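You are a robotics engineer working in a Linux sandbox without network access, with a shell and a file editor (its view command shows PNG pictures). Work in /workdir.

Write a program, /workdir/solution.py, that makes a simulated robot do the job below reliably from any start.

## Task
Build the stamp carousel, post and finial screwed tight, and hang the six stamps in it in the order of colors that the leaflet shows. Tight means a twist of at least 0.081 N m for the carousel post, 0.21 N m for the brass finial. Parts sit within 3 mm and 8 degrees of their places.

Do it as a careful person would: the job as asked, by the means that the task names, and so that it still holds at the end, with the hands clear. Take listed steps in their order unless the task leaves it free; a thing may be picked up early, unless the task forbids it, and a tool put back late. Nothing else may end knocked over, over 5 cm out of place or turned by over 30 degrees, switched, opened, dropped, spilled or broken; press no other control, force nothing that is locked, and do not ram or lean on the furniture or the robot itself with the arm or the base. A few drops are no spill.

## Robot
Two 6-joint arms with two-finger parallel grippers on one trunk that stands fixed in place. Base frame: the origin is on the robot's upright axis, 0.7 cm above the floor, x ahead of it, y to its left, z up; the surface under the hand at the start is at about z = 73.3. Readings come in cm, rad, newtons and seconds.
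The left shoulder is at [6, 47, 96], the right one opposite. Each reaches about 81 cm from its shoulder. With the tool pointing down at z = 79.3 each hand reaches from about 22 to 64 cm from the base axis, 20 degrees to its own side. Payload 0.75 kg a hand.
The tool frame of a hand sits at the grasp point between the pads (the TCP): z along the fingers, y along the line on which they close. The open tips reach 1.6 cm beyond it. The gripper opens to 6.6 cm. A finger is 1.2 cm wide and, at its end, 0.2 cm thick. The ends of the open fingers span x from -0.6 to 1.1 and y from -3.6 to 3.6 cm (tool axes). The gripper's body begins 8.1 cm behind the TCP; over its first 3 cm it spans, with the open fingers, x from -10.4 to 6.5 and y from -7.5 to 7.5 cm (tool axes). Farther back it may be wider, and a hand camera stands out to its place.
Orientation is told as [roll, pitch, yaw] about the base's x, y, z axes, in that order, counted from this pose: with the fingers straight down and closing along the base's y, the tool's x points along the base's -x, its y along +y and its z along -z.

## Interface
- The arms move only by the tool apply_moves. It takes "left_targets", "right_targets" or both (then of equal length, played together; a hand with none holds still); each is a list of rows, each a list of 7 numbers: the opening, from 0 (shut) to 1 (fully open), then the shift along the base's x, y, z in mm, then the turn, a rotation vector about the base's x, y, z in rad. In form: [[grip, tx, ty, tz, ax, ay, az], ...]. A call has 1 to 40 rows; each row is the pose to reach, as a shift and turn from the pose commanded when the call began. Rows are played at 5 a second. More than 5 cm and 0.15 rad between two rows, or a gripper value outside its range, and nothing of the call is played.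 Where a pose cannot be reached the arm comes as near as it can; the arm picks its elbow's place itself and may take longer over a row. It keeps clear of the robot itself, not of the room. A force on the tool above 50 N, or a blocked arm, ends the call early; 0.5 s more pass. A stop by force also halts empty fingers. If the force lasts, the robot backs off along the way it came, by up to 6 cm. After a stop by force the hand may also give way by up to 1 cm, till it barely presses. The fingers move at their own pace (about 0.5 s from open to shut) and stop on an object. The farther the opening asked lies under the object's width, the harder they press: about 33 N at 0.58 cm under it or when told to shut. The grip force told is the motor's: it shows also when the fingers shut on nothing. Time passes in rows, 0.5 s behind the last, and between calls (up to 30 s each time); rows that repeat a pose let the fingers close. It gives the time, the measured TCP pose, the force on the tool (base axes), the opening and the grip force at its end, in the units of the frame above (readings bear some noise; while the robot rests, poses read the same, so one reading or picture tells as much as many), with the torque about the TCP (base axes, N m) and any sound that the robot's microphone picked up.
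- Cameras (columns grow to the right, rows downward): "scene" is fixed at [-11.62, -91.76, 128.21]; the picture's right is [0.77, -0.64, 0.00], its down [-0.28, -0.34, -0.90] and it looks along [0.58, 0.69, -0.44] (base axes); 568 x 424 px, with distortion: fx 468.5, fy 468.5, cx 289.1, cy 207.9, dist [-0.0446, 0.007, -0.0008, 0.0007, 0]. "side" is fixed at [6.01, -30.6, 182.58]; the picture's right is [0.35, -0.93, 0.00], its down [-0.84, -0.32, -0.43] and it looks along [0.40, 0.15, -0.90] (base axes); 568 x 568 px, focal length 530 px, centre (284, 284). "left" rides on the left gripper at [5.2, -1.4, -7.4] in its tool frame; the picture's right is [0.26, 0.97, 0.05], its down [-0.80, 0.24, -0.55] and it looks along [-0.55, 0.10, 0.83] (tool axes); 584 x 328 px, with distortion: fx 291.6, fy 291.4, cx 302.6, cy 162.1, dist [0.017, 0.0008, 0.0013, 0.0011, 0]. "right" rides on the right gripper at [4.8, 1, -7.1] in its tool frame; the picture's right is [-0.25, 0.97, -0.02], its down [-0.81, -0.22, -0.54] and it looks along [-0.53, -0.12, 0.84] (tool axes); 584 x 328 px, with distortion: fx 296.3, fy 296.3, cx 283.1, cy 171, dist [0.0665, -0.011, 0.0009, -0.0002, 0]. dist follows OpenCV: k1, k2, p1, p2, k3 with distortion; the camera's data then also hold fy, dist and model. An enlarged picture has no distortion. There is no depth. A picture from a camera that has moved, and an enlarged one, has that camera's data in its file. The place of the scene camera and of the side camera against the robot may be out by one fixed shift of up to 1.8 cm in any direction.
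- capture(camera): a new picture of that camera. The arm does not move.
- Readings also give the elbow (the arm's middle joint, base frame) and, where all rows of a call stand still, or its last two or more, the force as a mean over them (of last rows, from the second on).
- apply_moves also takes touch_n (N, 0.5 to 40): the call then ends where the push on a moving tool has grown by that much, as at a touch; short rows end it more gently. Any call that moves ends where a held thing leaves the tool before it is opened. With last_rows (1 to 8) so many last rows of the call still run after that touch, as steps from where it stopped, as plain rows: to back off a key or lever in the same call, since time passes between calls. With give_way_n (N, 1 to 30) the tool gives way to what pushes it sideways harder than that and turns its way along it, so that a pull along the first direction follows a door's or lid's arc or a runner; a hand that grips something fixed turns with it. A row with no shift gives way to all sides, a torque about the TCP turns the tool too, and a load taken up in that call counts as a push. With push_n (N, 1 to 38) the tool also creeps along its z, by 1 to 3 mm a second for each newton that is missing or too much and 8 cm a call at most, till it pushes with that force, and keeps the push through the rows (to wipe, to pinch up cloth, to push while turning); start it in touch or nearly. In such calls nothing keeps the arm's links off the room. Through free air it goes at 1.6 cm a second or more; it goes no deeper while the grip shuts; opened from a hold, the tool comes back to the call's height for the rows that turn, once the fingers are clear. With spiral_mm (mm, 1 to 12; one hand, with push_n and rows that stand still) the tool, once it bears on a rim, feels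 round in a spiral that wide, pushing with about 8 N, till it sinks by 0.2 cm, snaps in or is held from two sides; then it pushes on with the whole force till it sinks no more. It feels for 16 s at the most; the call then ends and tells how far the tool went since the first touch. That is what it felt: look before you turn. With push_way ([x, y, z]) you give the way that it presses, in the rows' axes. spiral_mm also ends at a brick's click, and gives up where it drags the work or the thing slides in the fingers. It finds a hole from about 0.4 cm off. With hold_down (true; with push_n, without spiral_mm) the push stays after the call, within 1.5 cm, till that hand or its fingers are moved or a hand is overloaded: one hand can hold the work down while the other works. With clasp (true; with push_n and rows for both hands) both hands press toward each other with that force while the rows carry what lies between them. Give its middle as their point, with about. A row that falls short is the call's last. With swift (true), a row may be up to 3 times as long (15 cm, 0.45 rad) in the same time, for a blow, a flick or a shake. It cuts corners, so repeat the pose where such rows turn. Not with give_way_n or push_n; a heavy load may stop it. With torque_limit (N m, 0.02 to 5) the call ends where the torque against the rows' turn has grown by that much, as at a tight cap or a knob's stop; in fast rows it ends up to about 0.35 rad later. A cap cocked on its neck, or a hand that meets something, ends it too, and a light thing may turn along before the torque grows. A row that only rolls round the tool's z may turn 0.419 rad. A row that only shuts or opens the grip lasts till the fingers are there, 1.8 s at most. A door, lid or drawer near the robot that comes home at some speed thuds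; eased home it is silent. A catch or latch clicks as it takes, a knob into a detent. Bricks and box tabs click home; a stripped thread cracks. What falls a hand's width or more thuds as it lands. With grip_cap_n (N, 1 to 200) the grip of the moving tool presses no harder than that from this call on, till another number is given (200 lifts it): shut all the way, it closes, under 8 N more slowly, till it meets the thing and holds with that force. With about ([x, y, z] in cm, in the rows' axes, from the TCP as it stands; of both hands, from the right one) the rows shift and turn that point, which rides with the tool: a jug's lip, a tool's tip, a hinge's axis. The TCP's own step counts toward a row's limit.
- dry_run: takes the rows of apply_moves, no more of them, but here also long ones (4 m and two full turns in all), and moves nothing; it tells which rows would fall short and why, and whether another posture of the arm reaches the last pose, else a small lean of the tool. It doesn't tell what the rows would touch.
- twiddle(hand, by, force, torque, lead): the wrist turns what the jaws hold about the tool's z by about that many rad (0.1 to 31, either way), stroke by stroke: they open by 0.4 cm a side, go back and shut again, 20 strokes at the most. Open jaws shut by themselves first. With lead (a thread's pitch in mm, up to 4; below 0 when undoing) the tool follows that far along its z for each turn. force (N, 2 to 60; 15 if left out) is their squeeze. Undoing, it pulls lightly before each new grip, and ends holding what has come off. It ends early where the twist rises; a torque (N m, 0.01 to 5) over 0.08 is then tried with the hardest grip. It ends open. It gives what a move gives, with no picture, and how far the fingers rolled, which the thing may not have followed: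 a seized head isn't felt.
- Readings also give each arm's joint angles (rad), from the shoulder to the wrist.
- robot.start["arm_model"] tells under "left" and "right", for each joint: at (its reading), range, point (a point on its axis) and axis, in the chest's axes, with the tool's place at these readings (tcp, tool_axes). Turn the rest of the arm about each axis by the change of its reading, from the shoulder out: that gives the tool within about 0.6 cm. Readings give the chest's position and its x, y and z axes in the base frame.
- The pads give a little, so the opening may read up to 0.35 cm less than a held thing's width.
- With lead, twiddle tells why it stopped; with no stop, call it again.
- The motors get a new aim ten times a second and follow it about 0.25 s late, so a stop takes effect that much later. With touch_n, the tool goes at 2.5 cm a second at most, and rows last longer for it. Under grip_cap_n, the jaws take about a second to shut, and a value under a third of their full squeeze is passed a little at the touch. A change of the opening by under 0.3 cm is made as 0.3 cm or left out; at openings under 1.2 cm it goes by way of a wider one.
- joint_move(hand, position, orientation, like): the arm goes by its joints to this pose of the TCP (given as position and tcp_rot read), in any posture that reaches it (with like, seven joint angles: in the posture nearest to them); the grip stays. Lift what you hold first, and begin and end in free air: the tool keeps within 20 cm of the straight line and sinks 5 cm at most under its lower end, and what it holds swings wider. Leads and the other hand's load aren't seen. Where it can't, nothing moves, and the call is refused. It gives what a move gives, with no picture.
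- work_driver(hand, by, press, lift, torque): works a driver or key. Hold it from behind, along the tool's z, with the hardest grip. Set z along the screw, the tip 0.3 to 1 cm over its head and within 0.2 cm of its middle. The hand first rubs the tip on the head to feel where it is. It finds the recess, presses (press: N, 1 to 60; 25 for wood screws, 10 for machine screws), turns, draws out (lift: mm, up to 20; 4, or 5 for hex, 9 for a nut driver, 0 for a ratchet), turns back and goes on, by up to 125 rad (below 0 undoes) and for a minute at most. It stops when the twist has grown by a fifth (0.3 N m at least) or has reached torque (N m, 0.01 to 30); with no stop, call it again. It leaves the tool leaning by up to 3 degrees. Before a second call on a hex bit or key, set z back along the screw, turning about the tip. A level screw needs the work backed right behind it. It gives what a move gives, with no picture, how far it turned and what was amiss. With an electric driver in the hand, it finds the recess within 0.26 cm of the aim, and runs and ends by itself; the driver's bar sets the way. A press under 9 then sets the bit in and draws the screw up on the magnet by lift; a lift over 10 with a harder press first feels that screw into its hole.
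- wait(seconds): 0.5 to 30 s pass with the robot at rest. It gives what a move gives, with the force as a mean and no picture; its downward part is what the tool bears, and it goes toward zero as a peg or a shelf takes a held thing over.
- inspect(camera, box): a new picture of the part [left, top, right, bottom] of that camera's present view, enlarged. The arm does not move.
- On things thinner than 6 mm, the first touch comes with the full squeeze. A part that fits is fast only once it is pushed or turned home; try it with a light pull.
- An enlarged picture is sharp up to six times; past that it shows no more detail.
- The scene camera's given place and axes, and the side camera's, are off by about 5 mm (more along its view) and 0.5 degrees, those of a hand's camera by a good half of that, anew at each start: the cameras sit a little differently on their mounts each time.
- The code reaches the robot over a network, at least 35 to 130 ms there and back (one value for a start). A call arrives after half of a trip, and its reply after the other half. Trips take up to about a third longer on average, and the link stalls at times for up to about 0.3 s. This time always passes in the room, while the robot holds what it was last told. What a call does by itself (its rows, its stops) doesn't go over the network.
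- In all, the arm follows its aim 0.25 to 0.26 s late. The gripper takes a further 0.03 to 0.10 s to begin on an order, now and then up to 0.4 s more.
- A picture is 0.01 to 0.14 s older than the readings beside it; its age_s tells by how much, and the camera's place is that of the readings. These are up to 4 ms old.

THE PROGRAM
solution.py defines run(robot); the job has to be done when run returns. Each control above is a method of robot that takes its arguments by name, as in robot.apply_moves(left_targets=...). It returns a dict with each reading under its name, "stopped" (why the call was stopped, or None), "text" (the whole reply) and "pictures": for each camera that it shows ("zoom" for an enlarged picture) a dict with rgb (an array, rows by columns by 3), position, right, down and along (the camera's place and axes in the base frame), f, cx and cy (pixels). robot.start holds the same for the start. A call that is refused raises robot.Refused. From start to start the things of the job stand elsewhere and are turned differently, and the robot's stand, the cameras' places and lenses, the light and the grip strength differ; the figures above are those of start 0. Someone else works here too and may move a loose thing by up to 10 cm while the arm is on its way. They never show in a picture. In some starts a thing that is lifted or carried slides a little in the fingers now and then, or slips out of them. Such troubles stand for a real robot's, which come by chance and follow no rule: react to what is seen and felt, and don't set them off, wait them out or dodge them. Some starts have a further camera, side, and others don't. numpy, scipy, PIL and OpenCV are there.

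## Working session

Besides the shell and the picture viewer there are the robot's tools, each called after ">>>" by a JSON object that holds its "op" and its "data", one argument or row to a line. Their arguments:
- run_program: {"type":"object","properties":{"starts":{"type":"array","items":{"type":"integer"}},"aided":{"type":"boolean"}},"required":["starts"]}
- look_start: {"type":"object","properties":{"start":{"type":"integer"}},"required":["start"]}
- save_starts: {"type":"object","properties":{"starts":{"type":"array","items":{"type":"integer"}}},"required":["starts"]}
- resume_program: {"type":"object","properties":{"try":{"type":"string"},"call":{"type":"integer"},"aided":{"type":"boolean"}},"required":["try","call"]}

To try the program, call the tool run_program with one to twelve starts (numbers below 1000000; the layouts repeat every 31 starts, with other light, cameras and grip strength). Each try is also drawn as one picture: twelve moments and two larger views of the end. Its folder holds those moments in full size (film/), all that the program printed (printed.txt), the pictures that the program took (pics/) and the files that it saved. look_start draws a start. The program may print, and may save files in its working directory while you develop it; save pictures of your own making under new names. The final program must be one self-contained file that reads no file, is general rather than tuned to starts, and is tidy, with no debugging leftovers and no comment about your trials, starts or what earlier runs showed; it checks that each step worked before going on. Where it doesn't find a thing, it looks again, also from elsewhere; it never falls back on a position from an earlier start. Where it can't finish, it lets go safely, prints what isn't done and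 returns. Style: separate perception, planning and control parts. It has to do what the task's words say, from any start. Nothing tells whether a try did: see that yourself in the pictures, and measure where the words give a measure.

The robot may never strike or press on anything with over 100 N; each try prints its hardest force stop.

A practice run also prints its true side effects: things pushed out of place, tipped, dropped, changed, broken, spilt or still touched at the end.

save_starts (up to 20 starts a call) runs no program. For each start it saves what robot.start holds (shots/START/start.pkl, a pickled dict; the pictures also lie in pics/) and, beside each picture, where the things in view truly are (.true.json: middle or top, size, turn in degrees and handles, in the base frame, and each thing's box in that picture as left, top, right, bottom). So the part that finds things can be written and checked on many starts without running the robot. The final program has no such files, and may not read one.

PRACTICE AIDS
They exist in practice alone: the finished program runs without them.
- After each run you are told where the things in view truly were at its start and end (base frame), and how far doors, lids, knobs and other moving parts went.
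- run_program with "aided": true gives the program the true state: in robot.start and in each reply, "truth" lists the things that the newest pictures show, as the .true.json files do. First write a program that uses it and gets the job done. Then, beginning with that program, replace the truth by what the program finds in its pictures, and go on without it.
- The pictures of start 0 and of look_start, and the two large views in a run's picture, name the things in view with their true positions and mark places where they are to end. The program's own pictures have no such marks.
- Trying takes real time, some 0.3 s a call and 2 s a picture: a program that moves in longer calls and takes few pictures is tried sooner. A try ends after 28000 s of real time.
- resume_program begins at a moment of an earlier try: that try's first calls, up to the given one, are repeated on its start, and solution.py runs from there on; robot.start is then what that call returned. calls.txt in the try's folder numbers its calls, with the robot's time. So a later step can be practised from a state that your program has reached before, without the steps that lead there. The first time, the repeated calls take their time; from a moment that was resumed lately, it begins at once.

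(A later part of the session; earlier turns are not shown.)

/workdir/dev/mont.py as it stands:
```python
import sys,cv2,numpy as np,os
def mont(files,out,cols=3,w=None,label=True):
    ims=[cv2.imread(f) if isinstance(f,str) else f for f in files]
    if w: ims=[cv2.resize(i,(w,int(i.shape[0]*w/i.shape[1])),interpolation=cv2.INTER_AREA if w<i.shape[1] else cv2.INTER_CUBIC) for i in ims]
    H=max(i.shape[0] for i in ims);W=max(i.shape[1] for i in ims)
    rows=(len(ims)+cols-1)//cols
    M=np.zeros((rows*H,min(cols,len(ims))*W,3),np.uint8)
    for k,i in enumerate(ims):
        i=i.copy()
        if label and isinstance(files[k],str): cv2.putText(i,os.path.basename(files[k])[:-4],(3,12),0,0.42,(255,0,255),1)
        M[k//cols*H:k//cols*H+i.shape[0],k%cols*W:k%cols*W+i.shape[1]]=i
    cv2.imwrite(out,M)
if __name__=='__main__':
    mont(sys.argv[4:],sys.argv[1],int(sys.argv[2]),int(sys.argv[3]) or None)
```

View /workdir/view/a.png

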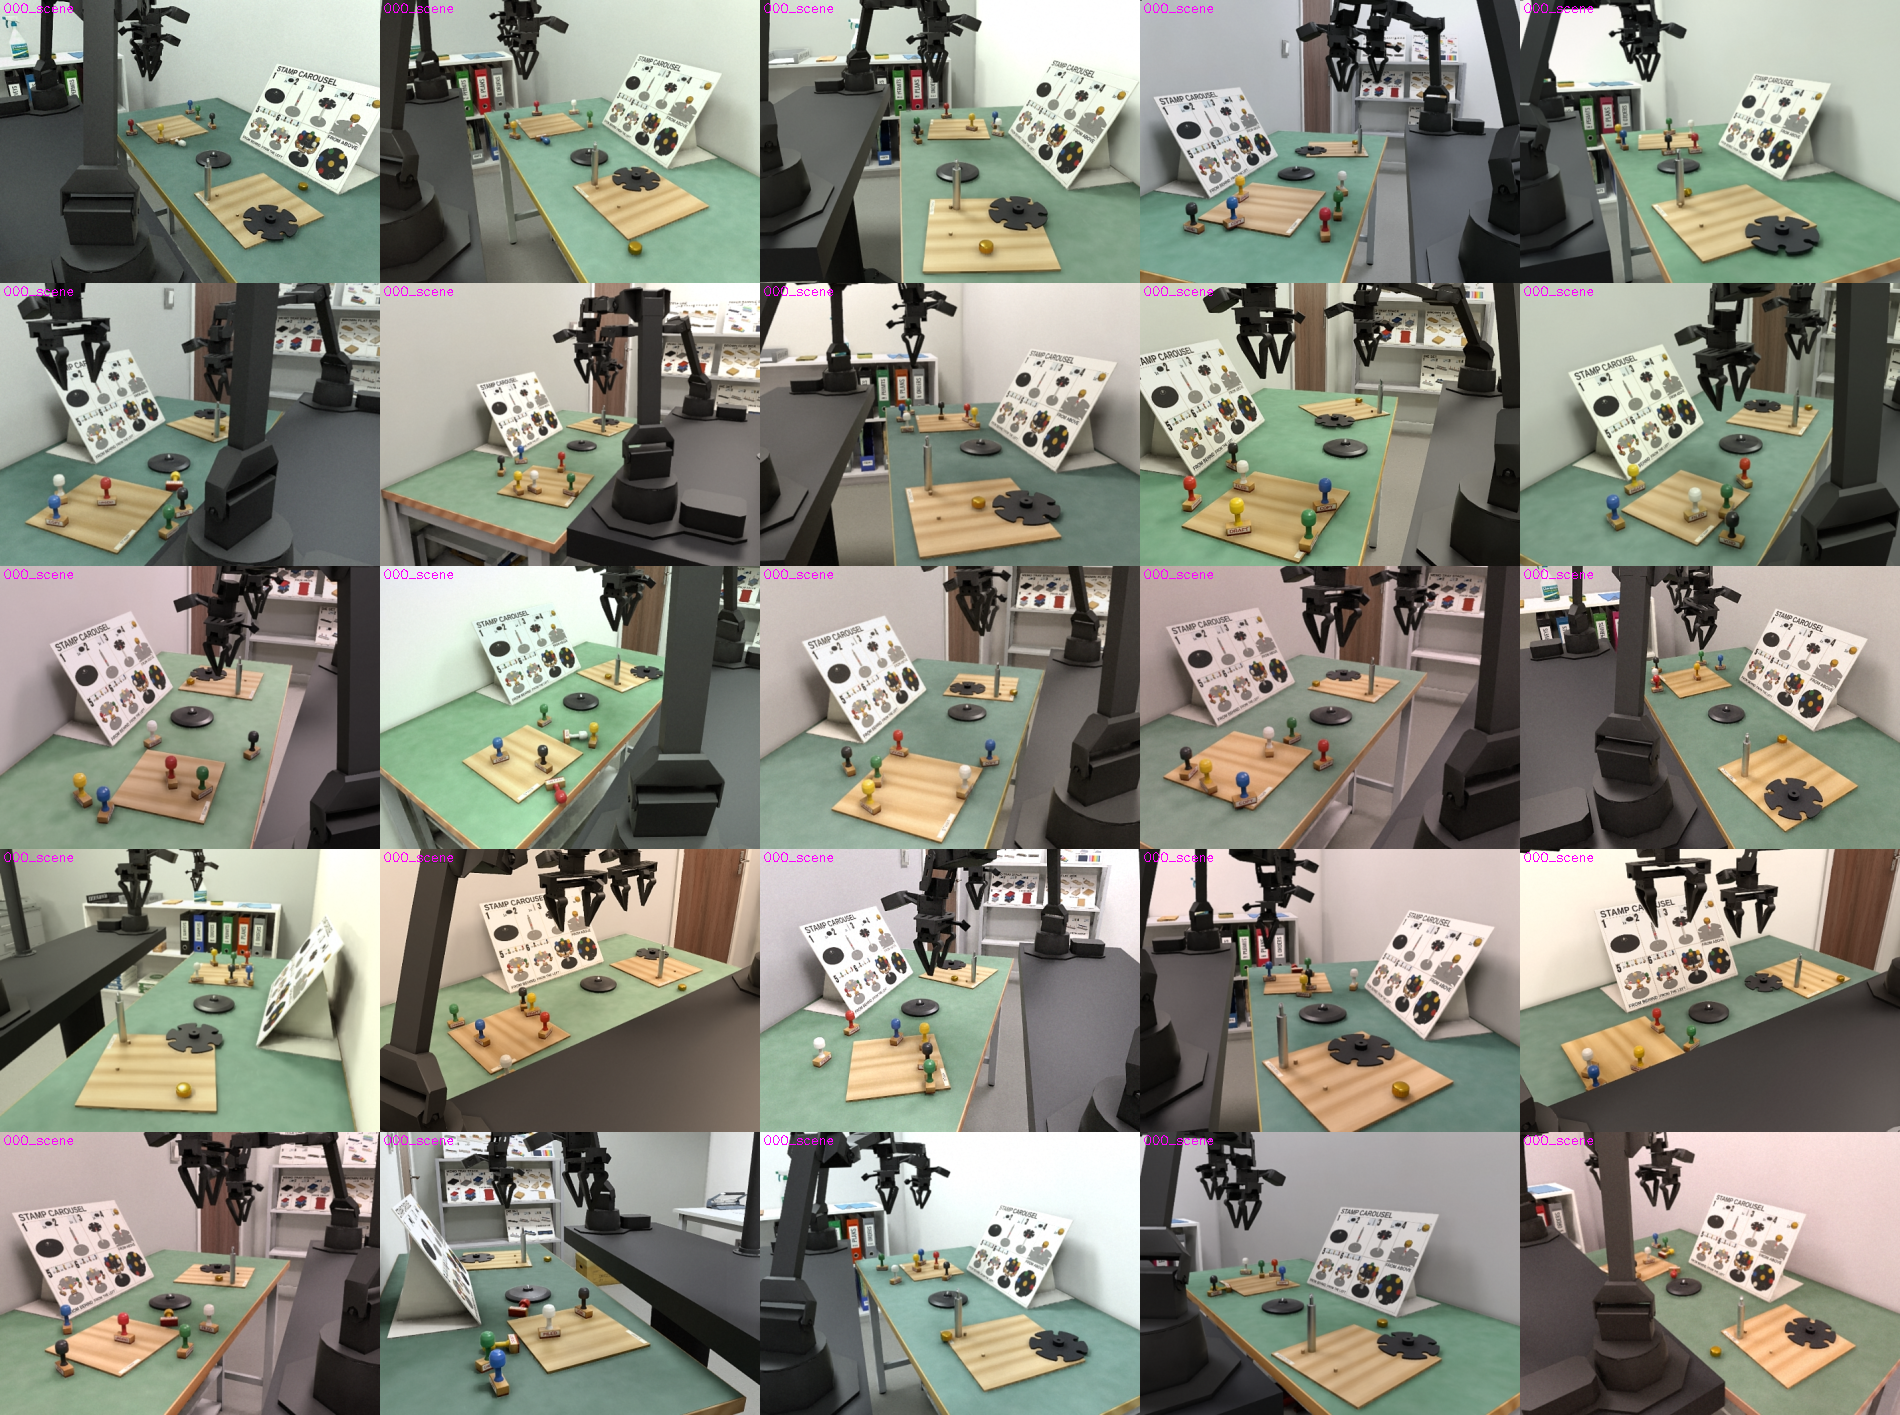

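```bash
cd /workdir && cat > dev/base0.py <<'E'
import numpy as np, pickle, time
from scipy.spatial.transform import Rotation as Rot
DOWN=np.diag([-1.,1,-1])
def rv(v): return Rot.from_rotvec(v).as_matrix()
def logr(R): return Rot.from_matrix(R).as_rotvec()
def Rz(a): return rv([0,0,a])
class Kin:
    def __init__(s,start,side):
        m=start['arm_model'][side]; k=[0,1,3,4,5,6]
        c=np.array(start['chest position'])
        s.at=np.array(m['at'])[k]; s.lim=np.array(m['range'])[k]
        s.pt=np.array(m['point'])[k]+[0,0,96.]; s.ax=np.array(m['axis'])[k]; s.ax/=np.linalg.norm(s.ax,axis=1)[:,None]
        s.tcp=np.array(m['tcp'])+[0,0,96.]; s.R=Rot.from_matrix(np.array(m['tool_axes'])).as_matrix()
    def fk(s,q,full=False):
        R=np.eye(3);t=np.zeros(3);P=[];A=[]
        Rs=Rot.from_rotvec(s.ax*(q-s.at)[:,None]).as_matrix()
        for i in range(6):
            P.append(R@s.pt[i]+t);A.append(R@s.ax[i])
            t=t+R@(s.pt[i]-Rs[i]@s.pt[i]);R=R@Rs[i]
        p=R@s.tcp+t
        if full: return p,R@s.R,np.array(P),np.array(A)
        return p,R@s.R
    def jac(s,q):
        p,R,P,A=s.fk(q,True)
        return np.vstack([np.cross(A,p-P).T,A.T])
class Arm:
    def __init__(s,robot,side,st):
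        s.r=robot;s.side=side;s.st=st;s.grip=1.
        s.p,s.R=s.read()
    def read(s):
        o=s.st['last']
        return np.array(o[s.side+'_position']),Rot.from_euler('xyz',o[s.side+'_tcp_rot']).as_matrix()@DOWN
    def q(s): return np.array(s.st['last'][s.side+'_joint angles'])[[0,1,3,4,5,6]]
    def go(s,p=None,R=None,grip=None,step=4.,rstep=.14,hold=0,**kw):
        p=s.p if p is None else np.array(p,float);R=s.R if R is None else R
        if grip is not None: s.grip=grip
        while True:
            d=p-s.p;w=logr(R@s.R.T)
            n=int(max(1,np.ceil(np.linalg.norm(d)/step),np.ceil(np.linalg.norm(w)/rstep)))
            m=min(n,40-hold)
            rows=[[s.grip,*(d*10*k/n),*(w*k/n)] for k in list(range(1,m+1))+[m]*hold]
            o=s.r.apply_moves(**{s.side+'_targets':[[float(x) for x in r] for r in rows]},**kw)
            s.st['last']=o
            s.p=s.p+d*m/n;s.R=rv(w*m/n)@s.R
            if o['stopped']:
                print('STOP',o['stopped']); s.p,s.R=s.read(); return o
            if m==n: return o
    def to(s,p,R,n=2,**kw):
        p=np.array(p,float)
        for i in range(n):
            a,B=s.read()
            o=s.go(s.p+p-a,R@B.T@s.R,**kw)
        return o
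def brief(o,side):
    return ' '.join('%s=%s'%(k.replace(side+'_',''),v) for k,v in o.items() if (k.startswith(side) and 'joint' not in k and 'elbow' not in k) or not any(w in k for w in('left','right','chest','text','truth','pictures')))
E
cat dev/base0.py > solution.py; cat >> solution.py <<'E'
def run(robot):
    st={'last':robot.start}
    A={s:Arm(robot,s,st) for s in('left','right')}
    rng=np.random.default_rng(1)
    log=[]
    t0=time.time()
    for s,sg in(('left',1),('right',-1)):
        a=A[s]; a.go([a.p[0],a.p[1],106]); a.go([30,sg*45,106],DOWN)
    T={t['name']:t for t in robot.start['truth']}
    for s,sg in(('left',1),('right',-1)):
        a=A[s]
        for i in range(30):
            p=np.array([rng.uniform(26,42),sg*rng.uniform(0,35),rng.uniform(98,110)])
            d=np.array([68,-5,85])-p
            yaw=np.arctan2(d[1],d[0])+rng.uniform(-.3,.3)
            R=Rz(yaw)@rv([0,-rng.uniform(0.3,1.0),0])@rv([rng.uniform(-.3,.3),0,0])@DOWN
            if i%3==2: p=a.p+rng.normal(size=3)*.5; R=rv(rng.normal(size=3)*.03)@a.R
            o=a.go(p,R,hold=2)
            c=robot.capture(camera=s)
            T.update({t['name']:t for t in c['truth']})
            log.append((s,a.p,a.R,{k:v for k,v in o.items() if k not in('pictures','truth')},c['pictures'][s]))
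        a.go([30,sg*45,106],DOWN)
    print(time.time()-t0)
    pickle.dump((robot.start,T,log),open('log.pkl','wb'))
E
```

```text
(no output)
```

>>> {"op": "run_program", "data": {
  "starts": [4,7,16,19],
  "aided": true
}}

```text
start 4: the program ran to its end; ended at 121 s after 126 calls; force stops 0; side effects: none; picture: runs/004_start4/film.png
truly, at the start (base frame, cm): carousel foot middle [46.1, -9.4, 76.1], turned 108.0 degrees; stamp holder disc middle [46.1, -43.6, 75.9], turned 42.0 degrees; white office stamp middle [49.8, 17.0, 78.5], turned 34.0 degrees; yellow office stamp middle [30.0, 26.6, 78.5], turned -141.0 degrees; green office stamp middle [42.1, 11.6, 78.5], turned -73.0 degrees; blue office stamp middle [48.5, 26.6, 78.5], turned 177.0 degrees; red office stamp middle [42.7, 19.1, 78.5], turned -30.0 degrees; black office stamp middle [27.9, 19.5, 78.5], turned -1.0 degrees; carousel post middle [32.1, -32.2, 81.5], turned 63.0 degrees; brass finial middle [34.9, -39.9, 76.1], turned -29.0 degrees; stamp board middle [39.4, 22.0, 74.8], turned -50.0 degrees; carousel leaflet middle [69.4, -7.9, 87.8], turned -89.0 degrees; carousel board middle [38.9, -42.8, 75.3], turned -101.0 degrees
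truly, at the end (base frame, cm): carousel foot middle [46.1, -9.4, 76.1], turned 108.0 degrees; stamp holder disc middle [46.1, -43.6, 75.9], turned 42.0 degrees; white office stamp middle [49.8, 17.0, 78.5], turned 34.0 degrees; yellow office stamp middle [30.0, 26.6, 78.5], turned -141.0 degrees; green office stamp middle [42.1, 11.6, 78.5], turned -73.0 degrees; blue office stamp middle [48.5, 26.6, 78.5], turned 177.0 degrees; red office stamp middle [42.7, 19.1, 78.5], turned -30.0 degrees; black office stamp middle [27.9, 19.5, 78.5], turned -1.0 degrees; carousel post middle [32.1, -32.2, 81.5], turned 63.0 degrees; brass finial middle [34.9, -39.9, 76.1], turned -29.0 degrees; carousel board middle [38.9, -42.8, 75.3], turned -101.0 degrees
74.70698952674866

start 7: the program ran to its end; ended at 125 s after 126 calls; force stops 0; side effects: none; picture: runs/004_start7/film.png
truly, at the start (base frame, cm): carousel foot middle [45.1, -2.2, 76.2], turned 99.0 degrees; stamp holder disc middle [47.4, -36.3, 76.0], turned 83.0 degrees; red office stamp middle [36.1, 9.7, 78.6], turned 137.0 degrees; yellow office stamp middle [40.9, 15.3, 78.6], turned 162.0 degrees; green office stamp middle [56.0, 32.1, 77.9], turned -90.0 degrees; blue office stamp middle [47.2, 28.0, 78.6], turned -99.0 degrees; white office stamp middle [42.6, 9.1, 78.6], turned 173.0 degrees; black office stamp middle [28.6, 31.0, 78.6], turned 150.0 degrees; carousel post middle [31.9, -37.1, 81.5], turned 172.0 degrees; brass finial middle [33.2, -53.8, 76.2], turned -176.0 degrees; stamp board middle [36.6, 19.6, 75.0], turned -91.0 degrees; carousel leaflet middle [69.3, -9.4, 87.9], turned -91.0 degrees; carousel board middle [40.3, -47.1, 75.4], turned -92.0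 degrees
truly, at the end (base frame, cm): carousel foot middle [45.1, -2.2, 76.2], turned 99.0 degrees; stamp holder disc middle [47.4, -36.3, 76.0], turned 83.0 degrees; red office stamp middle [36.1, 9.7, 78.6], turned 137.0 degrees; yellow office stamp middle [40.9, 15.3, 78.6], turned 162.0 degrees; green office stamp middle [56.0, 32.1, 77.9], turned -90.0 degrees; blue office stamp middle [47.2, 28.0, 78.6], turned -99.0 degrees; white office stamp middle [42.6, 9.1, 78.6], turned 173.0 degrees; black office stamp middle [28.6, 31.0, 78.6], turned 150.0 degrees; carousel post middle [31.9, -37.1, 81.5], turned 172.0 degrees; brass finial middle [33.2, -53.8, 76.2], turned -176.0 degrees; carousel board middle [40.3, -47.1, 75.4], turned -92.0 degrees
76.02802658081055

start 16: the program ran to its end; ended at 123 s after 126 calls; force stops 0; side effects: none; picture: runs/004_start16/film.png
truly, at the start (base frame, cm): carousel foot middle [45.4, -11.0, 75.3], turned -33.0 degrees; stamp holder disc middle [49.0, -49.9, 75.1], turned 123.0 degrees; white office stamp middle [41.0, 33.6, 77.6], turned -18.0 degrees; yellow office stamp middle [44.9, 36.1, 77.6], turned -38.0 degrees; green office stamp middle [30.8, 30.4, 77.6], turned -8.0 degrees; blue office stamp middle [57.6, 14.9, 77.0], turned -140.0 degrees; red office stamp middle [41.1, 15.8, 77.6], turned -77.0 degrees; black office stamp middle [57.9, 26.2, 77.0], turned 114.0 degrees; carousel post middle [44.3, -32.7, 80.6], turned -82.0 degrees; brass finial middle [28.2, -44.7, 74.7], turned -61.0 degrees; stamp board middle [40.2, 26.7, 74.0], turned -86.0 degrees; carousel leaflet middle [72.6, -8.9, 87.0], turned -90.0 degrees
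truly, at the end (base frame, cm): carousel foot middle [45.4, -11.0, 75.3], turned -33.0 degrees; stamp holder disc middle [49.0, -49.9, 75.1], turned 123.0 degrees; white office stamp middle [41.0, 33.6, 77.6], turned -18.0 degrees; yellow office stamp middle [44.9, 36.1, 77.6], turned -38.0 degrees; green office stamp middle [30.8, 30.4, 77.6], turned -8.0 degrees; blue office stamp middle [57.6, 14.9, 77.0], turned -140.0 degrees; red office stamp middle [41.1, 15.8, 77.6], turned -77.0 degrees; black office stamp middle [57.9, 26.2, 77.0], turned 114.0 degrees; carousel post middle [44.3, -32.7, 80.6], turned -82.0 degrees; brass finial middle [28.2, -44.7, 74.7], turned -61.0 degrees; carousel board middle [48.8, -43.2, 74.5], turned -104.0 degrees; stamp board middle [40.2, 26.7, 74.0], turned -86.0 degrees
75.44514894485474

start 19: the program ran to its end; ended at 120 s after 126 calls; force stops 0; side effects: none; picture: runs/004_start19/film.png
truly, at the start (base frame, cm): carousel foot middle [47.9, -7.6, 75.7], turned -50.0 degrees; stamp holder disc middle [57.0, -41.7, 75.5], turned -35.0 degrees; red office stamp middle [36.6, 11.4, 77.6], turned -31.0 degrees; yellow office stamp middle [57.1, 27.9, 77.6], turned -107.0 degrees; green office stamp middle [33.8, 24.7, 78.2], turned 102.0 degrees; blue office stamp middle [51.4, 39.6, 77.6], turned -18.0 degrees; white office stamp middle [38.5, 29.3, 78.2], turned 63.0 degrees; black office stamp middle [28.5, 31.7, 77.6], turned -173.0 degrees; carousel post middle [39.2, -29.1, 81.4], turned -71.0 degrees; brass finial middle [40.5, -47.1, 75.7], turned -6.0 degrees; stamp board middle [43.5, 25.4, 74.3], turned -91.0 degrees; carousel board middle [48.9, -35.0, 74.8], turned -84.0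 degrees; carousel leaflet middle [73.6, 6.2, 87.3], turned -83.0 degrees
truly, at the end (base frame, cm): carousel foot middle [47.9, -7.6, 75.7], turned -50.0 degrees; stamp holder disc middle [57.0, -41.7, 75.5], turned -35.0 degrees; red office stamp middle [36.6, 11.4, 77.6], turned -31.0 degrees; yellow office stamp middle [57.1, 27.9, 77.6], turned -107.0 degrees; green office stamp middle [33.8, 24.7, 78.2], turned 102.0 degrees; blue office stamp middle [51.4, 39.6, 77.6], turned -18.0 degrees; white office stamp middle [38.5, 29.3, 78.2], turned 63.0 degrees; black office stamp middle [28.5, 31.7, 77.6], turned -173.0 degrees; carousel post middle [39.2, -29.1, 81.4], turned -71.0 degrees; brass finial middle [40.5, -47.1, 75.7], turned -6.0 degrees; carousel board middle [48.9, -35.0, 74.8], turned -84.0 degrees; stamp board middle [43.5, 25.4, 74.3], turned -91.0 degrees
72.99297070503235
```

```bash
cd /workdir; ls runs runs/*start4
```

```text
runs:
003_start3
004_start16
004_start19
004_start4
004_start7

runs/004_start4:
calls.txt
film
film.png
log.pkl
pics
printed.txt
solution.py
```

```bash
cd /workdir && P=runs/004_start4/pics; python3 dev/mont.py view/a.png 3 0 $(ls $P/*left.png | sed -n '2,3p;5p') $(ls $P/*right.png | sed -n '2,3p;5p')  $(ls runs/004_start7/pics/*right.png | sed -n '2p') $(ls runs/004_start16/pics/*right.png | sed -n '2p') $(ls runs/004_start19/pics/*right.png | sed -n '2p')
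```

```text
(no output)
```

View /workdir/view/a.png

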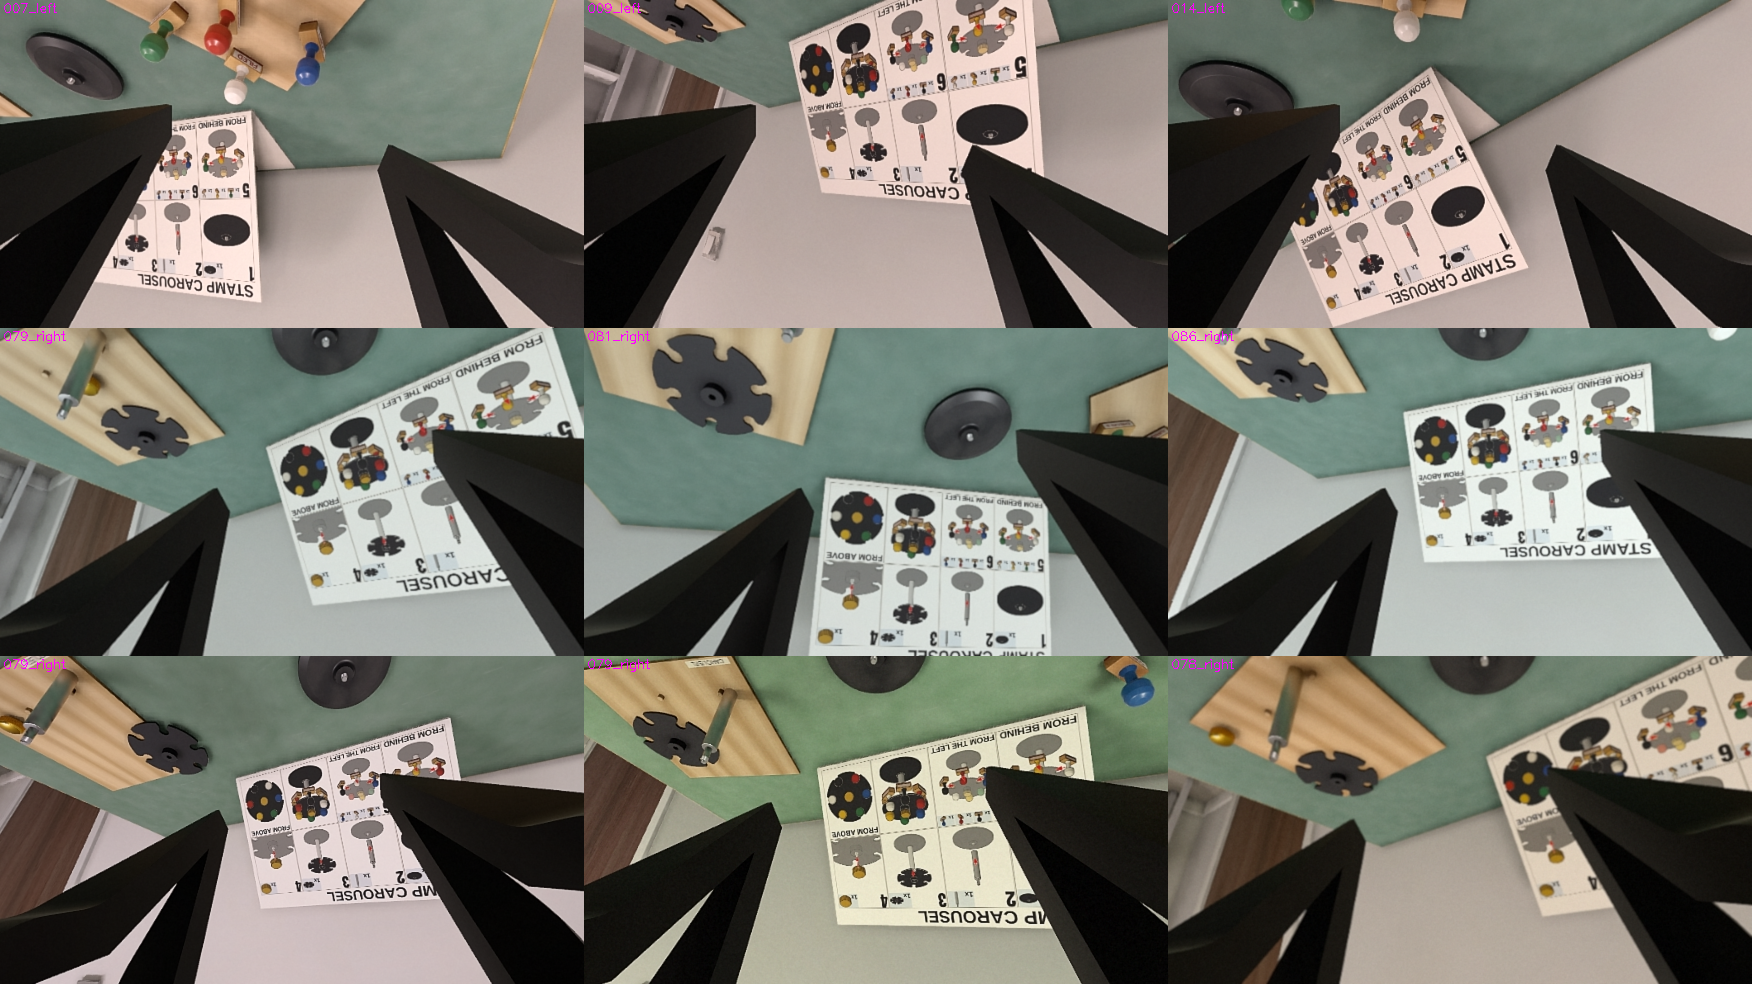

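```bash
cd /workdir && cat > dev/tmpl.py <<'E'
import cv2,numpy as np,json
im=cv2.imread('runs/003_start3/pics/011_zoom.png');c=json.load(open('runs/003_start3/pics/011_zoom.json'))
print(c)
cv2.imwrite('view/a.png',cv2.resize(im,None,fx=2,fy=2,interpolation=cv2.INTER_CUBIC))
E
python3 dev/tmpl.py
```

```text
{'position': [12.95, -92.74, 116.11], 'right': [0.9401, -0.3408, 0.0], 'down': [-0.1103, -0.3042, -0.9462], 'along': [0.3225, 0.8895, -0.3236], 'f': 1070.2, 'cx': 25.7, 'cy': 246.7, 'age_s': 0.053}
```

View /workdir/view/a.png

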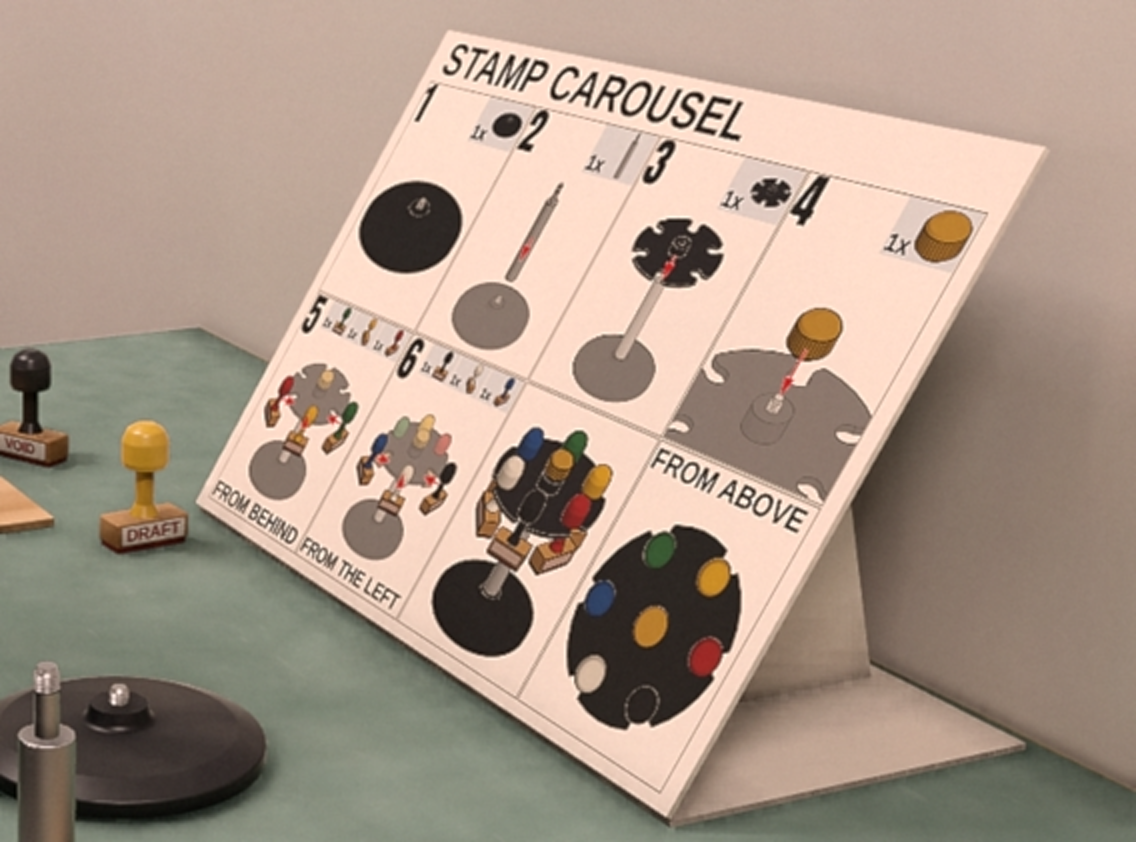

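```bash
cd /workdir && cat > dev/leafpose.py <<'E'
import cv2,numpy as np,json,pickle,sys
from scipy.optimize import least_squares
sys.path.insert(0,'dev')
from base0 import *
im=cv2.imread('runs/003_start3/pics/011_zoom.png')
src=np.float32([[448,30],[1042,146],[666,816],[196,501]])/2-.25
S=14
dst=np.float32([[0,0],[42,0],[42,29.7],[0,29.7]])*S
tm=cv2.warpPerspective(im,cv2.getPerspectiveTransform(src,dst),(42*S,int(29.7*S)),flags=cv2.INTER_CUBIC)
cv2.imwrite('view/tmpl.png',tm)
tg=cv2.cvtColor(tm,cv2.COLOR_BGR2GRAY)
sift=cv2.SIFT_create();kt,dt=sift.detectAndCompute(tg,None)
pts=cv2.goodFeaturesToTrack(cv2.GaussianBlur(tg,(0,0),1.5),250,.03,12,blockSize=7).reshape(-1,2)
pts=pts[(pts[:,0]>15)&(pts[:,1]>15)&(pts[:,0]<42*S-15)&(pts[:,1]<29.7*S-15)]
def KD(p): return np.array([[p['f'],0,p['cx']-.5],[0,p.get('fy',p['f']),p['cy']-.5],[0,0,1]]),np.array(p.get('dist',np.zeros(5)),float)
def track(p):
    K,D=KD(p)
    g=cv2.undistort(cv2.cvtColor(p['rgb'],cv2.COLOR_RGB2GRAY),K,D)
    k,d=sift.detectAndCompute(g,None)
    m=[a for a,b in cv2.BFMatcher().knnMatch(dt,d,2) if a.distance<.8*b.distance]
    if len(m)<10: return
    H,inl=cv2.findHomography(np.float32([kt[a.queryIdx].pt for a in m]),np.float32([k[a.trainIdx].pt for a in m]),cv2.RANSAC,3)
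    if H is None or inl.sum()<10: return
    tb=cv2.GaussianBlur(tg,(0,0),1.5).astype(np.float32)
    for it in range(2):
        w=cv2.warpPerspective(g,H,tg.shape[::-1],flags=cv2.INTER_CUBIC|cv2.WARP_INVERSE_MAP).astype(np.float32)
        ids=[];uv=[]
        for i,(x,y) in enumerate(pts.astype(int)):
            r=cv2.matchTemplate(w[y-14:y+15,x-14:x+15],tb[y-10:y+11,x-10:x+11],cv2.TM_CCOEFF_NORMED)
            _,mx,_,(a,b)=cv2.minMaxLoc(r)
            if mx<.9 or a in(0,8) or b in (0,8): continue
            dx=.5*(r[b,a-1]-r[b,a+1])/(r[b,a-1]-2*mx+r[b,a+1]);dy=.5*(r[b-1,a]-r[b+1,a])/(r[b-1,a]-2*mx+r[b+1,a])
            ids.append(i);uv.append([x+a-4+dx,y+b-4+dy])
        if len(ids)<20: return
        uv=cv2.perspectiveTransform(np.float64(uv)[None],H)[0];ids=np.array(ids)
        H,inl=cv2.findHomography(pts[ids].astype(int).astype(float),uv,cv2.RANSAC,1)
    return ids[inl[:,0]>0],(uv[inl[:,0]>0]-K[:2,2])/[K[0,0],K[1,1]]
for run in sys.argv[1:]:
    start,T,log=pickle.load(open(f'runs/{run}/log.pkl','rb'))
    X=np.c_[pts.astype(int)/S-[21,14.85],np.zeros(len(pts))]
    obs={i:track(l[4]) for i,l in enumerate(log)};obs={i:o for i,o in obs.items() if o}
    P={}
    for it in range(60):
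        acc=[[] for _ in X];E=[]
        for i,(ids,uv) in obs.items():
            ok,r,t=cv2.solvePnP(X[ids],uv,np.eye(3),None)
            R=cv2.Rodrigues(r)[0].T;c=-R@t[:,0];P[i]=(c,R,len(ids))
            d=np.c_[uv,np.ones(len(uv))]@R.T;h=c+d*(-c[2]/d[:,2])[:,None]
            for j,x in zip(ids,h): acc[j].append(x)
            E.append(np.std(h-X[ids]))
        for j,a in enumerate(acc):
            if a: X[j]=np.mean(a,0)
    print(run,len(P),np.round(np.median(E),3),[p[2] for p in P.values()])
    pickle.dump((P,obs,X),open(f'runs/{run}/poses.pkl','wb'))
E
python3 dev/leafpose.py 004_start4 004_start7 004_start16 004_start19
cat > dev/fitk.py <<'E'
import cv2,numpy as np,json,pickle,sys
from scipy.optimize import least_squares
sys.path.insert(0,'dev')
from base0 import *
np.set_printoptions(precision=2,suppress=True,linewidth=170)
def camT(p): return p['position'],Rot.from_matrix(np.c_[p['right'],p['down'],p['along']]).as_matrix()
for run in sys.argv[1:]:
    start,T,log=pickle.load(open(f'runs/{run}/log.pkl','rb'));P,obs,X=pickle.load(open(f'runs/{run}/poses.pkl','rb'))
    print('==',run,T['carousel leaflet'])
    for side in('left','right'):
        kin=Kin(start,side);D=[]
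        for i,(c,R,n) in P.items():
            if log[i][0]!=side or n<40: continue
            q=np.array(log[i][3][side+'_joint angles'])[[0,1,3,4,5,6]]
            pc,Rc=camT(log[i][4]);p,Rt,Pj,Aj=kin.fk(q,True)
            D.append((q,pc,Rc,c,R,p,Rt,Pj,Aj))
        R0=D[0][2]@D[0][4].T;t0=D[0][1]-R0@D[0][3]
        def res(x,mode):
            RL=rv(x[:3])@R0;tL=t0+x[3:6];out=[]
            for q,pc,Rc,c,R,p,Rt,Pj,Aj in D:
                dq=x[6:12]*(mode>0)
                p2,R2=kin.fk(q+dq)
                if mode>1: p2=p2+R2@x[12:15];R2=R2@rv(x[15:18])
                dR=R2@Rt.T
                out.append(np.r_[(RL@c+tL-(p2+dR@(pc-p)))*10,np.degrees(logr(RL@R@(dR@Rc).T))])
            return np.array(out)
        for mode in(0,1,2):
            f=least_squares(lambda x:np.r_[(res(x,mode)*[1,1,1,5,5,5]).ravel(),x[6:12]*10,x[12:15],x[15:18]*10],np.zeros(18),loss='soft_l1')
            r=res(f.x,mode);RL=rv(f.x[:3])@R0
            print(side,len(D),mode,'rms',r.std(0),'leaf',t0+f.x[3:6],'tilt %.2f roll %.2f yaw %.2f'%tuple(np.degrees([np.arccos(-RL[2,2]),RL[2,0],np.arctan2(RL[1,0],RL[0,0])])),'dq',np.degrees(f.x[6:12]),f.x[12:15]*10,np.degrees(f.x[15:18]))
E
python3 dev/fitk.py 004_start4 004_start7 004_start16 004_start19
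```

```text
004_start4 59 0.01 [138, 172, 176, 192, 129, 129, 120, 142, 133, 176, 178, 183, 177, 182, 178, 192, 190, 196, 194, 103, 97, 192, 192, 187, 187, 152, 171, 116, 126, 162, 189, 201, 186, 194, 192, 137, 156, 160, 185, 128, 123, 165, 180, 188, 206, 162, 161, 166, 191, 194, 154, 143, 139, 189, 197, 183, 173, 166, 154]
004_start7 60 0.017 [163, 167, 172, 212, 128, 127, 138, 96, 98, 177, 162, 165, 195, 193, 186, 188, 209, 208, 198, 136, 129, 174, 188, 188, 188, 129, 134, 149, 173, 188, 179, 204, 209, 200, 176, 169, 192, 178, 175, 214, 157, 128, 191, 198, 199, 215, 208, 204, 182, 199, 203, 216, 170, 150, 204, 174, 167, 183, 173, 167]
004_start16 59 0.013 [158, 165, 169, 196, 110, 110, 139, 96, 92, 173, 168, 167, 181, 179, 179, 191, 194, 190, 192, 127, 121, 193, 192, 190, 146, 153, 175, 174, 186, 153, 172, 186, 190, 172, 171, 154, 152, 154, 195, 110, 102, 174, 189, 189, 206, 180, 185, 177, 181, 186, 159, 112, 119, 193, 175, 166, 170, 139, 127]
004_start19 60 0.013 [208, 178, 180, 195, 205, 206, 204, 203, 205, 179, 175, 178, 209, 176, 173, 182, 172, 161, 190, 198, 197, 180, 182, 175, 173, 212, 213, 207, 214, 206, 92, 128, 124, 156, 153, 155, 98, 85, 90, 154, 128, 134, 126, 152, 151, 147, 126, 124, 100, 179, 176, 95, 130, 133, 153, 153, 150, 143, 207, 203]
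== 004_start4 {'name': 'carousel leaflet', 'centre': [69.4, -7.9, 87.8], 'size': [42.0, 19.3, 26.5], 'yaw': -89.0, 'tilt': 0, 'foot_top_z': [74.5, 101.0]}
left 29 0 rms [3.96 2.09 4.35 0.67 0.82 0.54] leaf [66.95 -8.18 87.83] tilt 60.70 roll -1.36 yaw -90.46 dq [0. 0. 0. 0. 0. 0.] [0. 0. 0.] [0. 0. 0.]
left 29 1 rms [0.37 0.29 0.28 0.04 0.04 0.04] leaf [67.66 -7.89 88.41] tilt 60.00 roll 0.28 yaw -88.73 dq [ 0.07  0.21 -0.35  0.05 -0.57  3.13] [0. 0. 0.] [0. 0. 0.]
left 29 2 rms [0.13 0.18 0.19 0.02 0.03 0.02] leaf [67.67 -7.88 87.86] tilt 59.72 roll 0.08 yaw -88.66 dq [-0.    0.44 -0.4   0.07 -0.61  1.56] [ 0.88 -0.8   1.58] [-0.02  0.22 -1.56]
right 30 0 rms [2.59 2.16 1.69 0.34 0.46 0.19] leaf [66.49 -7.29 88.74] tilt 59.99 roll 0.29 yaw -87.19 dq [0. 0. 0. 0. 0. 0.] [0. 0. 0.] [0. 0. 0.]
right 30 1 rms [1.3  1.66 1.52 0.02 0.06 0.03] leaf [64.83 -5.87 88.6 ] tilt 59.70 roll -0.16 yaw -86.48 dq [ 2.43 -0.19  0.27 -0.07  0.35  2.04] [0. 0. 0.] [0. 0. 0.]
right 30 2 rms [0.18 0.16 0.23 0.01 0.03 0.02] leaf [67.21 -8.06 87.64] tilt 59.61 roll 0.10 yaw -88.84 dq [-0.    0.44 -0.1  -0.18  0.29  0.99] [-2.15  0.5   8.71] [-0.03  0.07  0.99]
== 004_start7 {'name': 'carousel leaflet', 'centre': [69.3, -9.4, 87.9], 'size': [42.0, 19.3, 26.5], 'yaw': -91.0, 'tilt': 0, 'foot_top_z': [74.6, 101.2]}
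left 30 0 rms [7.48 5.78 9.2  0.58 0.78 0.59] leaf [68.39 -7.79 87.82] tilt 57.03 roll 3.19 yaw -87.18 dq [0. 0. 0. 0. 0. 0.] [0. 0. 0.] [0. 0. 0.]
left 30 1 rms [1.09 0.76 1.13 0.04 0.06 0.03] leaf [67.19 -9.72 87.96] tilt 59.87 roll 0.17 yaw -91.33 dq [ 0.85  0.23 -0.03 -2.15 -0.68 -4.29] [0. 0. 0.] [0. 0. 0.]
left 30 2 rms [0.3  0.3  0.27 0.03 0.05 0.02] leaf [67.94 -8.27 88.43] tilt 60.06 roll 0.27 yaw -90.42 dq [-0.07 -0.13  0.18 -2.18 -0.65 -2.15] [ 1.37  2.96 -4.05] [-0.01 -0.08  2.16]
right 30 0 rms [2.19 1.63 1.76 0.27 0.26 0.13] leaf [ 67.01 -10.19  87.87] tilt 59.01 roll -0.93 yaw -93.01 dq [0. 0. 0. 0. 0. 0.] [0. 0. 0.] [0. 0. 0.]
right 30 1 rms [0.48 0.73 0.69 0.07 0.09 0.06] leaf [67.48 -9.75 88.61] tilt 60.00 roll -0.20 yaw -91.78 dq [-0.02 -0.03 -0.19 -0.87 -0.1  -1.49] [0. 0. 0.] [0. 0. 0.]
right 30 2 rms [0.27 0.38 0.44 0.03 0.07 0.05] leaf [67.6  -9.76 88.21] tilt 59.77 roll -0.15 yaw -91.56 dq [ 0.    0.11 -0.17 -0.9  -0.13 -0.79] [-0.44 -2.1   2.19] [-0.25  0.15 -0.79]
== 004_start16 {'name': 'carousel leaflet', 'centre': [72.6, -8.9, 87.0], 'size': [42.0, 19.3, 26.5], 'yaw': -90.0, 'tilt': 0, 'foot_top_z': [73.7, 100.3]}
left 29 0 rms [1.59 2.22 1.6  0.11 0.2  0.17] leaf [69.85 -9.13 87.52] tilt 60.34 roll -0.46 yaw -90.14 dq [0. 0. 0. 0. 0. 0.] [0. 0. 0.] [0. 0. 0.]
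left 29 1 rms [0.38 1.64 1.01 0.04 0.05 0.05] leaf [ 65.98 -13.11  87.75] tilt 59.94 roll 0.33 yaw -93.43 dq [ 3.87 -0.34  0.26  0.5  -0.19  0.84] [0. 0. 0.] [0. 0. 0.]
left 29 2 rms [0.15 0.27 0.28 0.02 0.04 0.02] leaf [70.37 -9.   87.12] tilt 59.87 roll -0.00 yaw -89.66 dq [ 0.02  0.05  0.1   0.44 -0.28  0.36] [-1.32  2.84  4.73] [-0.13  0.1  -0.36]
right 30 0 rms [3.18 1.73 4.48 0.28 0.35 0.35] leaf [69.87 -9.3  86.87] tilt 59.06 roll -1.91 yaw -91.41 dq [0. 0. 0. 0. 0. 0.] [0. 0. 0.] [0. 0. 0.]
right 30 1 rms [0.3  0.6  0.75 0.03 0.06 0.04] leaf [70.43 -9.58 88.08] tilt 60.44 roll -0.18 yaw -90.07 dq [ 0.   -0.64  0.18 -1.53  0.74 -2.03] [0. 0. 0.] [0. 0. 0.]
right 30 2 rms [0.22 0.38 0.48 0.02 0.06 0.04] leaf [70.67 -9.59 87.79] tilt 60.40 roll -0.06 yaw -90.08 dq [-0.02 -0.43  0.13 -1.55  0.66 -1.01] [-0.91 -0.6   2.27] [ 0.03  0.02 -1.01]
== 004_start19 {'name': 'carousel leaflet', 'centre': [73.6, 6.2, 87.3], 'size': [42.0, 19.3, 26.5], 'yaw': -83.0, 'tilt': 0, 'foot_top_z': [74.0, 100.6]}
left 30 0 rms [2.89 1.99 1.56 0.46 1.04 0.39] leaf [71.39  7.01 87.42] tilt 59.41 roll 0.47 yaw -81.03 dq [0. 0. 0. 0. 0. 0.] [0. 0. 0.] [0. 0. 0.]
left 30 1 rms [0.35 0.89 0.79 0.04 0.04 0.04] leaf [71.54  6.49 88.46] tilt 60.37 roll 0.32 yaw -82.22 dq [-0.46 -0.48 -0.24  0.55 -0.08 -2.8 ] [0. 0. 0.] [0. 0. 0.]
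left 30 2 rms [0.19 0.28 0.2  0.02 0.03 0.03] leaf [71.49  5.78 87.94] tilt 60.22 roll 0.04 yaw -82.71 dq [ 0.   -0.09 -0.41  0.52 -0.14 -1.43] [-0.99  0.25  3.57] [-0.    0.15  1.43]
right 30 0 rms [3.21 2.31 3.39 0.69 1.21 0.5 ] leaf [69.78  7.82 87.48] tilt 59.17 roll -1.71 yaw -80.78 dq [0. 0. 0. 0. 0. 0.] [0. 0. 0.] [0. 0. 0.]
right 30 1 rms [0.38 0.4  0.62 0.05 0.07 0.06] leaf [71.15  4.83 87.29] tilt 59.78 roll 0.01 yaw -83.09 dq [ 0.04 -0.04  0.46 -2.44  1.88  2.5 ] [0. 0. 0.] [0. 0. 0.]
right 30 2 rms [0.29 0.39 0.51 0.04 0.06 0.05] leaf [71.35  4.78 87.87] tilt 60.16 roll -0.20 yaw -83.26 dq [-0.06 -0.29  0.39 -2.45  2.05  1.27] [-0.42  0.86 -0.25] [-0.03 -0.29  1.27]
```

```bash
cd /workdir && cat dev/base0.py > solution.py; cat >> solution.py <<'E'
def run(robot):
    import os; print(os.getcwd(),os.path.exists('/workdir/dev/base0.py'),os.cpu_count())
    st={'last':robot.start}
    A={s:Arm(robot,s,st) for s in('left','right')}
    rng=np.random.default_rng(2)
    log=[]
    t0=time.time()
    for s,sg in(('left',1),('right',-1)):
        a=A[s]; a.go([a.p[0],a.p[1],106]); a.go([30,sg*45,106],DOWN)
    T={t['name']:t for t in robot.start['truth']}
    for s,sg in(('left',1),('right',-1)):
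        a=A[s]
        for i in range(60):
            p=np.array([rng.uniform(26,44),sg*rng.uniform(-3,35),rng.uniform(95,108)])
            d=np.array([68,-5,85])-p
            yaw=np.arctan2(d[1],d[0])+rng.uniform(-.5,.5)
            tl=rng.uniform(-.15,.3) if i%3 else rng.uniform(.3,1.1)
            R=Rz(yaw)@rv([0,-tl,0])@rv([rng.uniform(-.4,.4),0,0])@DOWN
            if i%6==0: R=R@rv(np.array([-.53,0,.84])*rng.uniform(-1.2,1.2)); p[2]=max(p[2],103)
            o=a.go(p,R,hold=2)
            c=robot.capture(camera=s)
            T.update({t['name']:t for t in c['truth']})
            log.append((s,a.p,a.R,{k:v for k,v in o.items() if k not in('pictures','truth')},c['pictures'][s]))
        a.go([30,sg*45,106],DOWN)
    pickle.dump((robot.start,T,log),open('log.pkl','wb'))
    a=A['right'];tp=np.array([38,-8,98.])
    np.set_printoptions(precision=2,suppress=True,linewidth=170)
    def rep(tag):
        p,R=a.read();o=st['last'];print(tag,'err',(p-tp)*10,np.degrees(logr(R@DOWN.T)),'cmd',(a.p-tp)*10,np.degrees(logr(a.R@DOWN.T)),o['right_ft_force'],o['right_moment'])
    a.go(tp,DOWN);rep('go')
    st['last']=robot.wait(seconds=1);rep('wait')
    st['last']=robot.wait(seconds=5);rep('wait5')
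    for i in range(8): a.to(tp,DOWN,1);rep('it')
    st['last']=robot.wait(seconds=5);rep('wait5')
    for ax in range(3):
        for sg in [1]*8+[-1]*12:
            a.go(a.p+np.eye(3)[ax]*.15*sg);rep('step%d'%ax)
E
```

```text
(no output)
```

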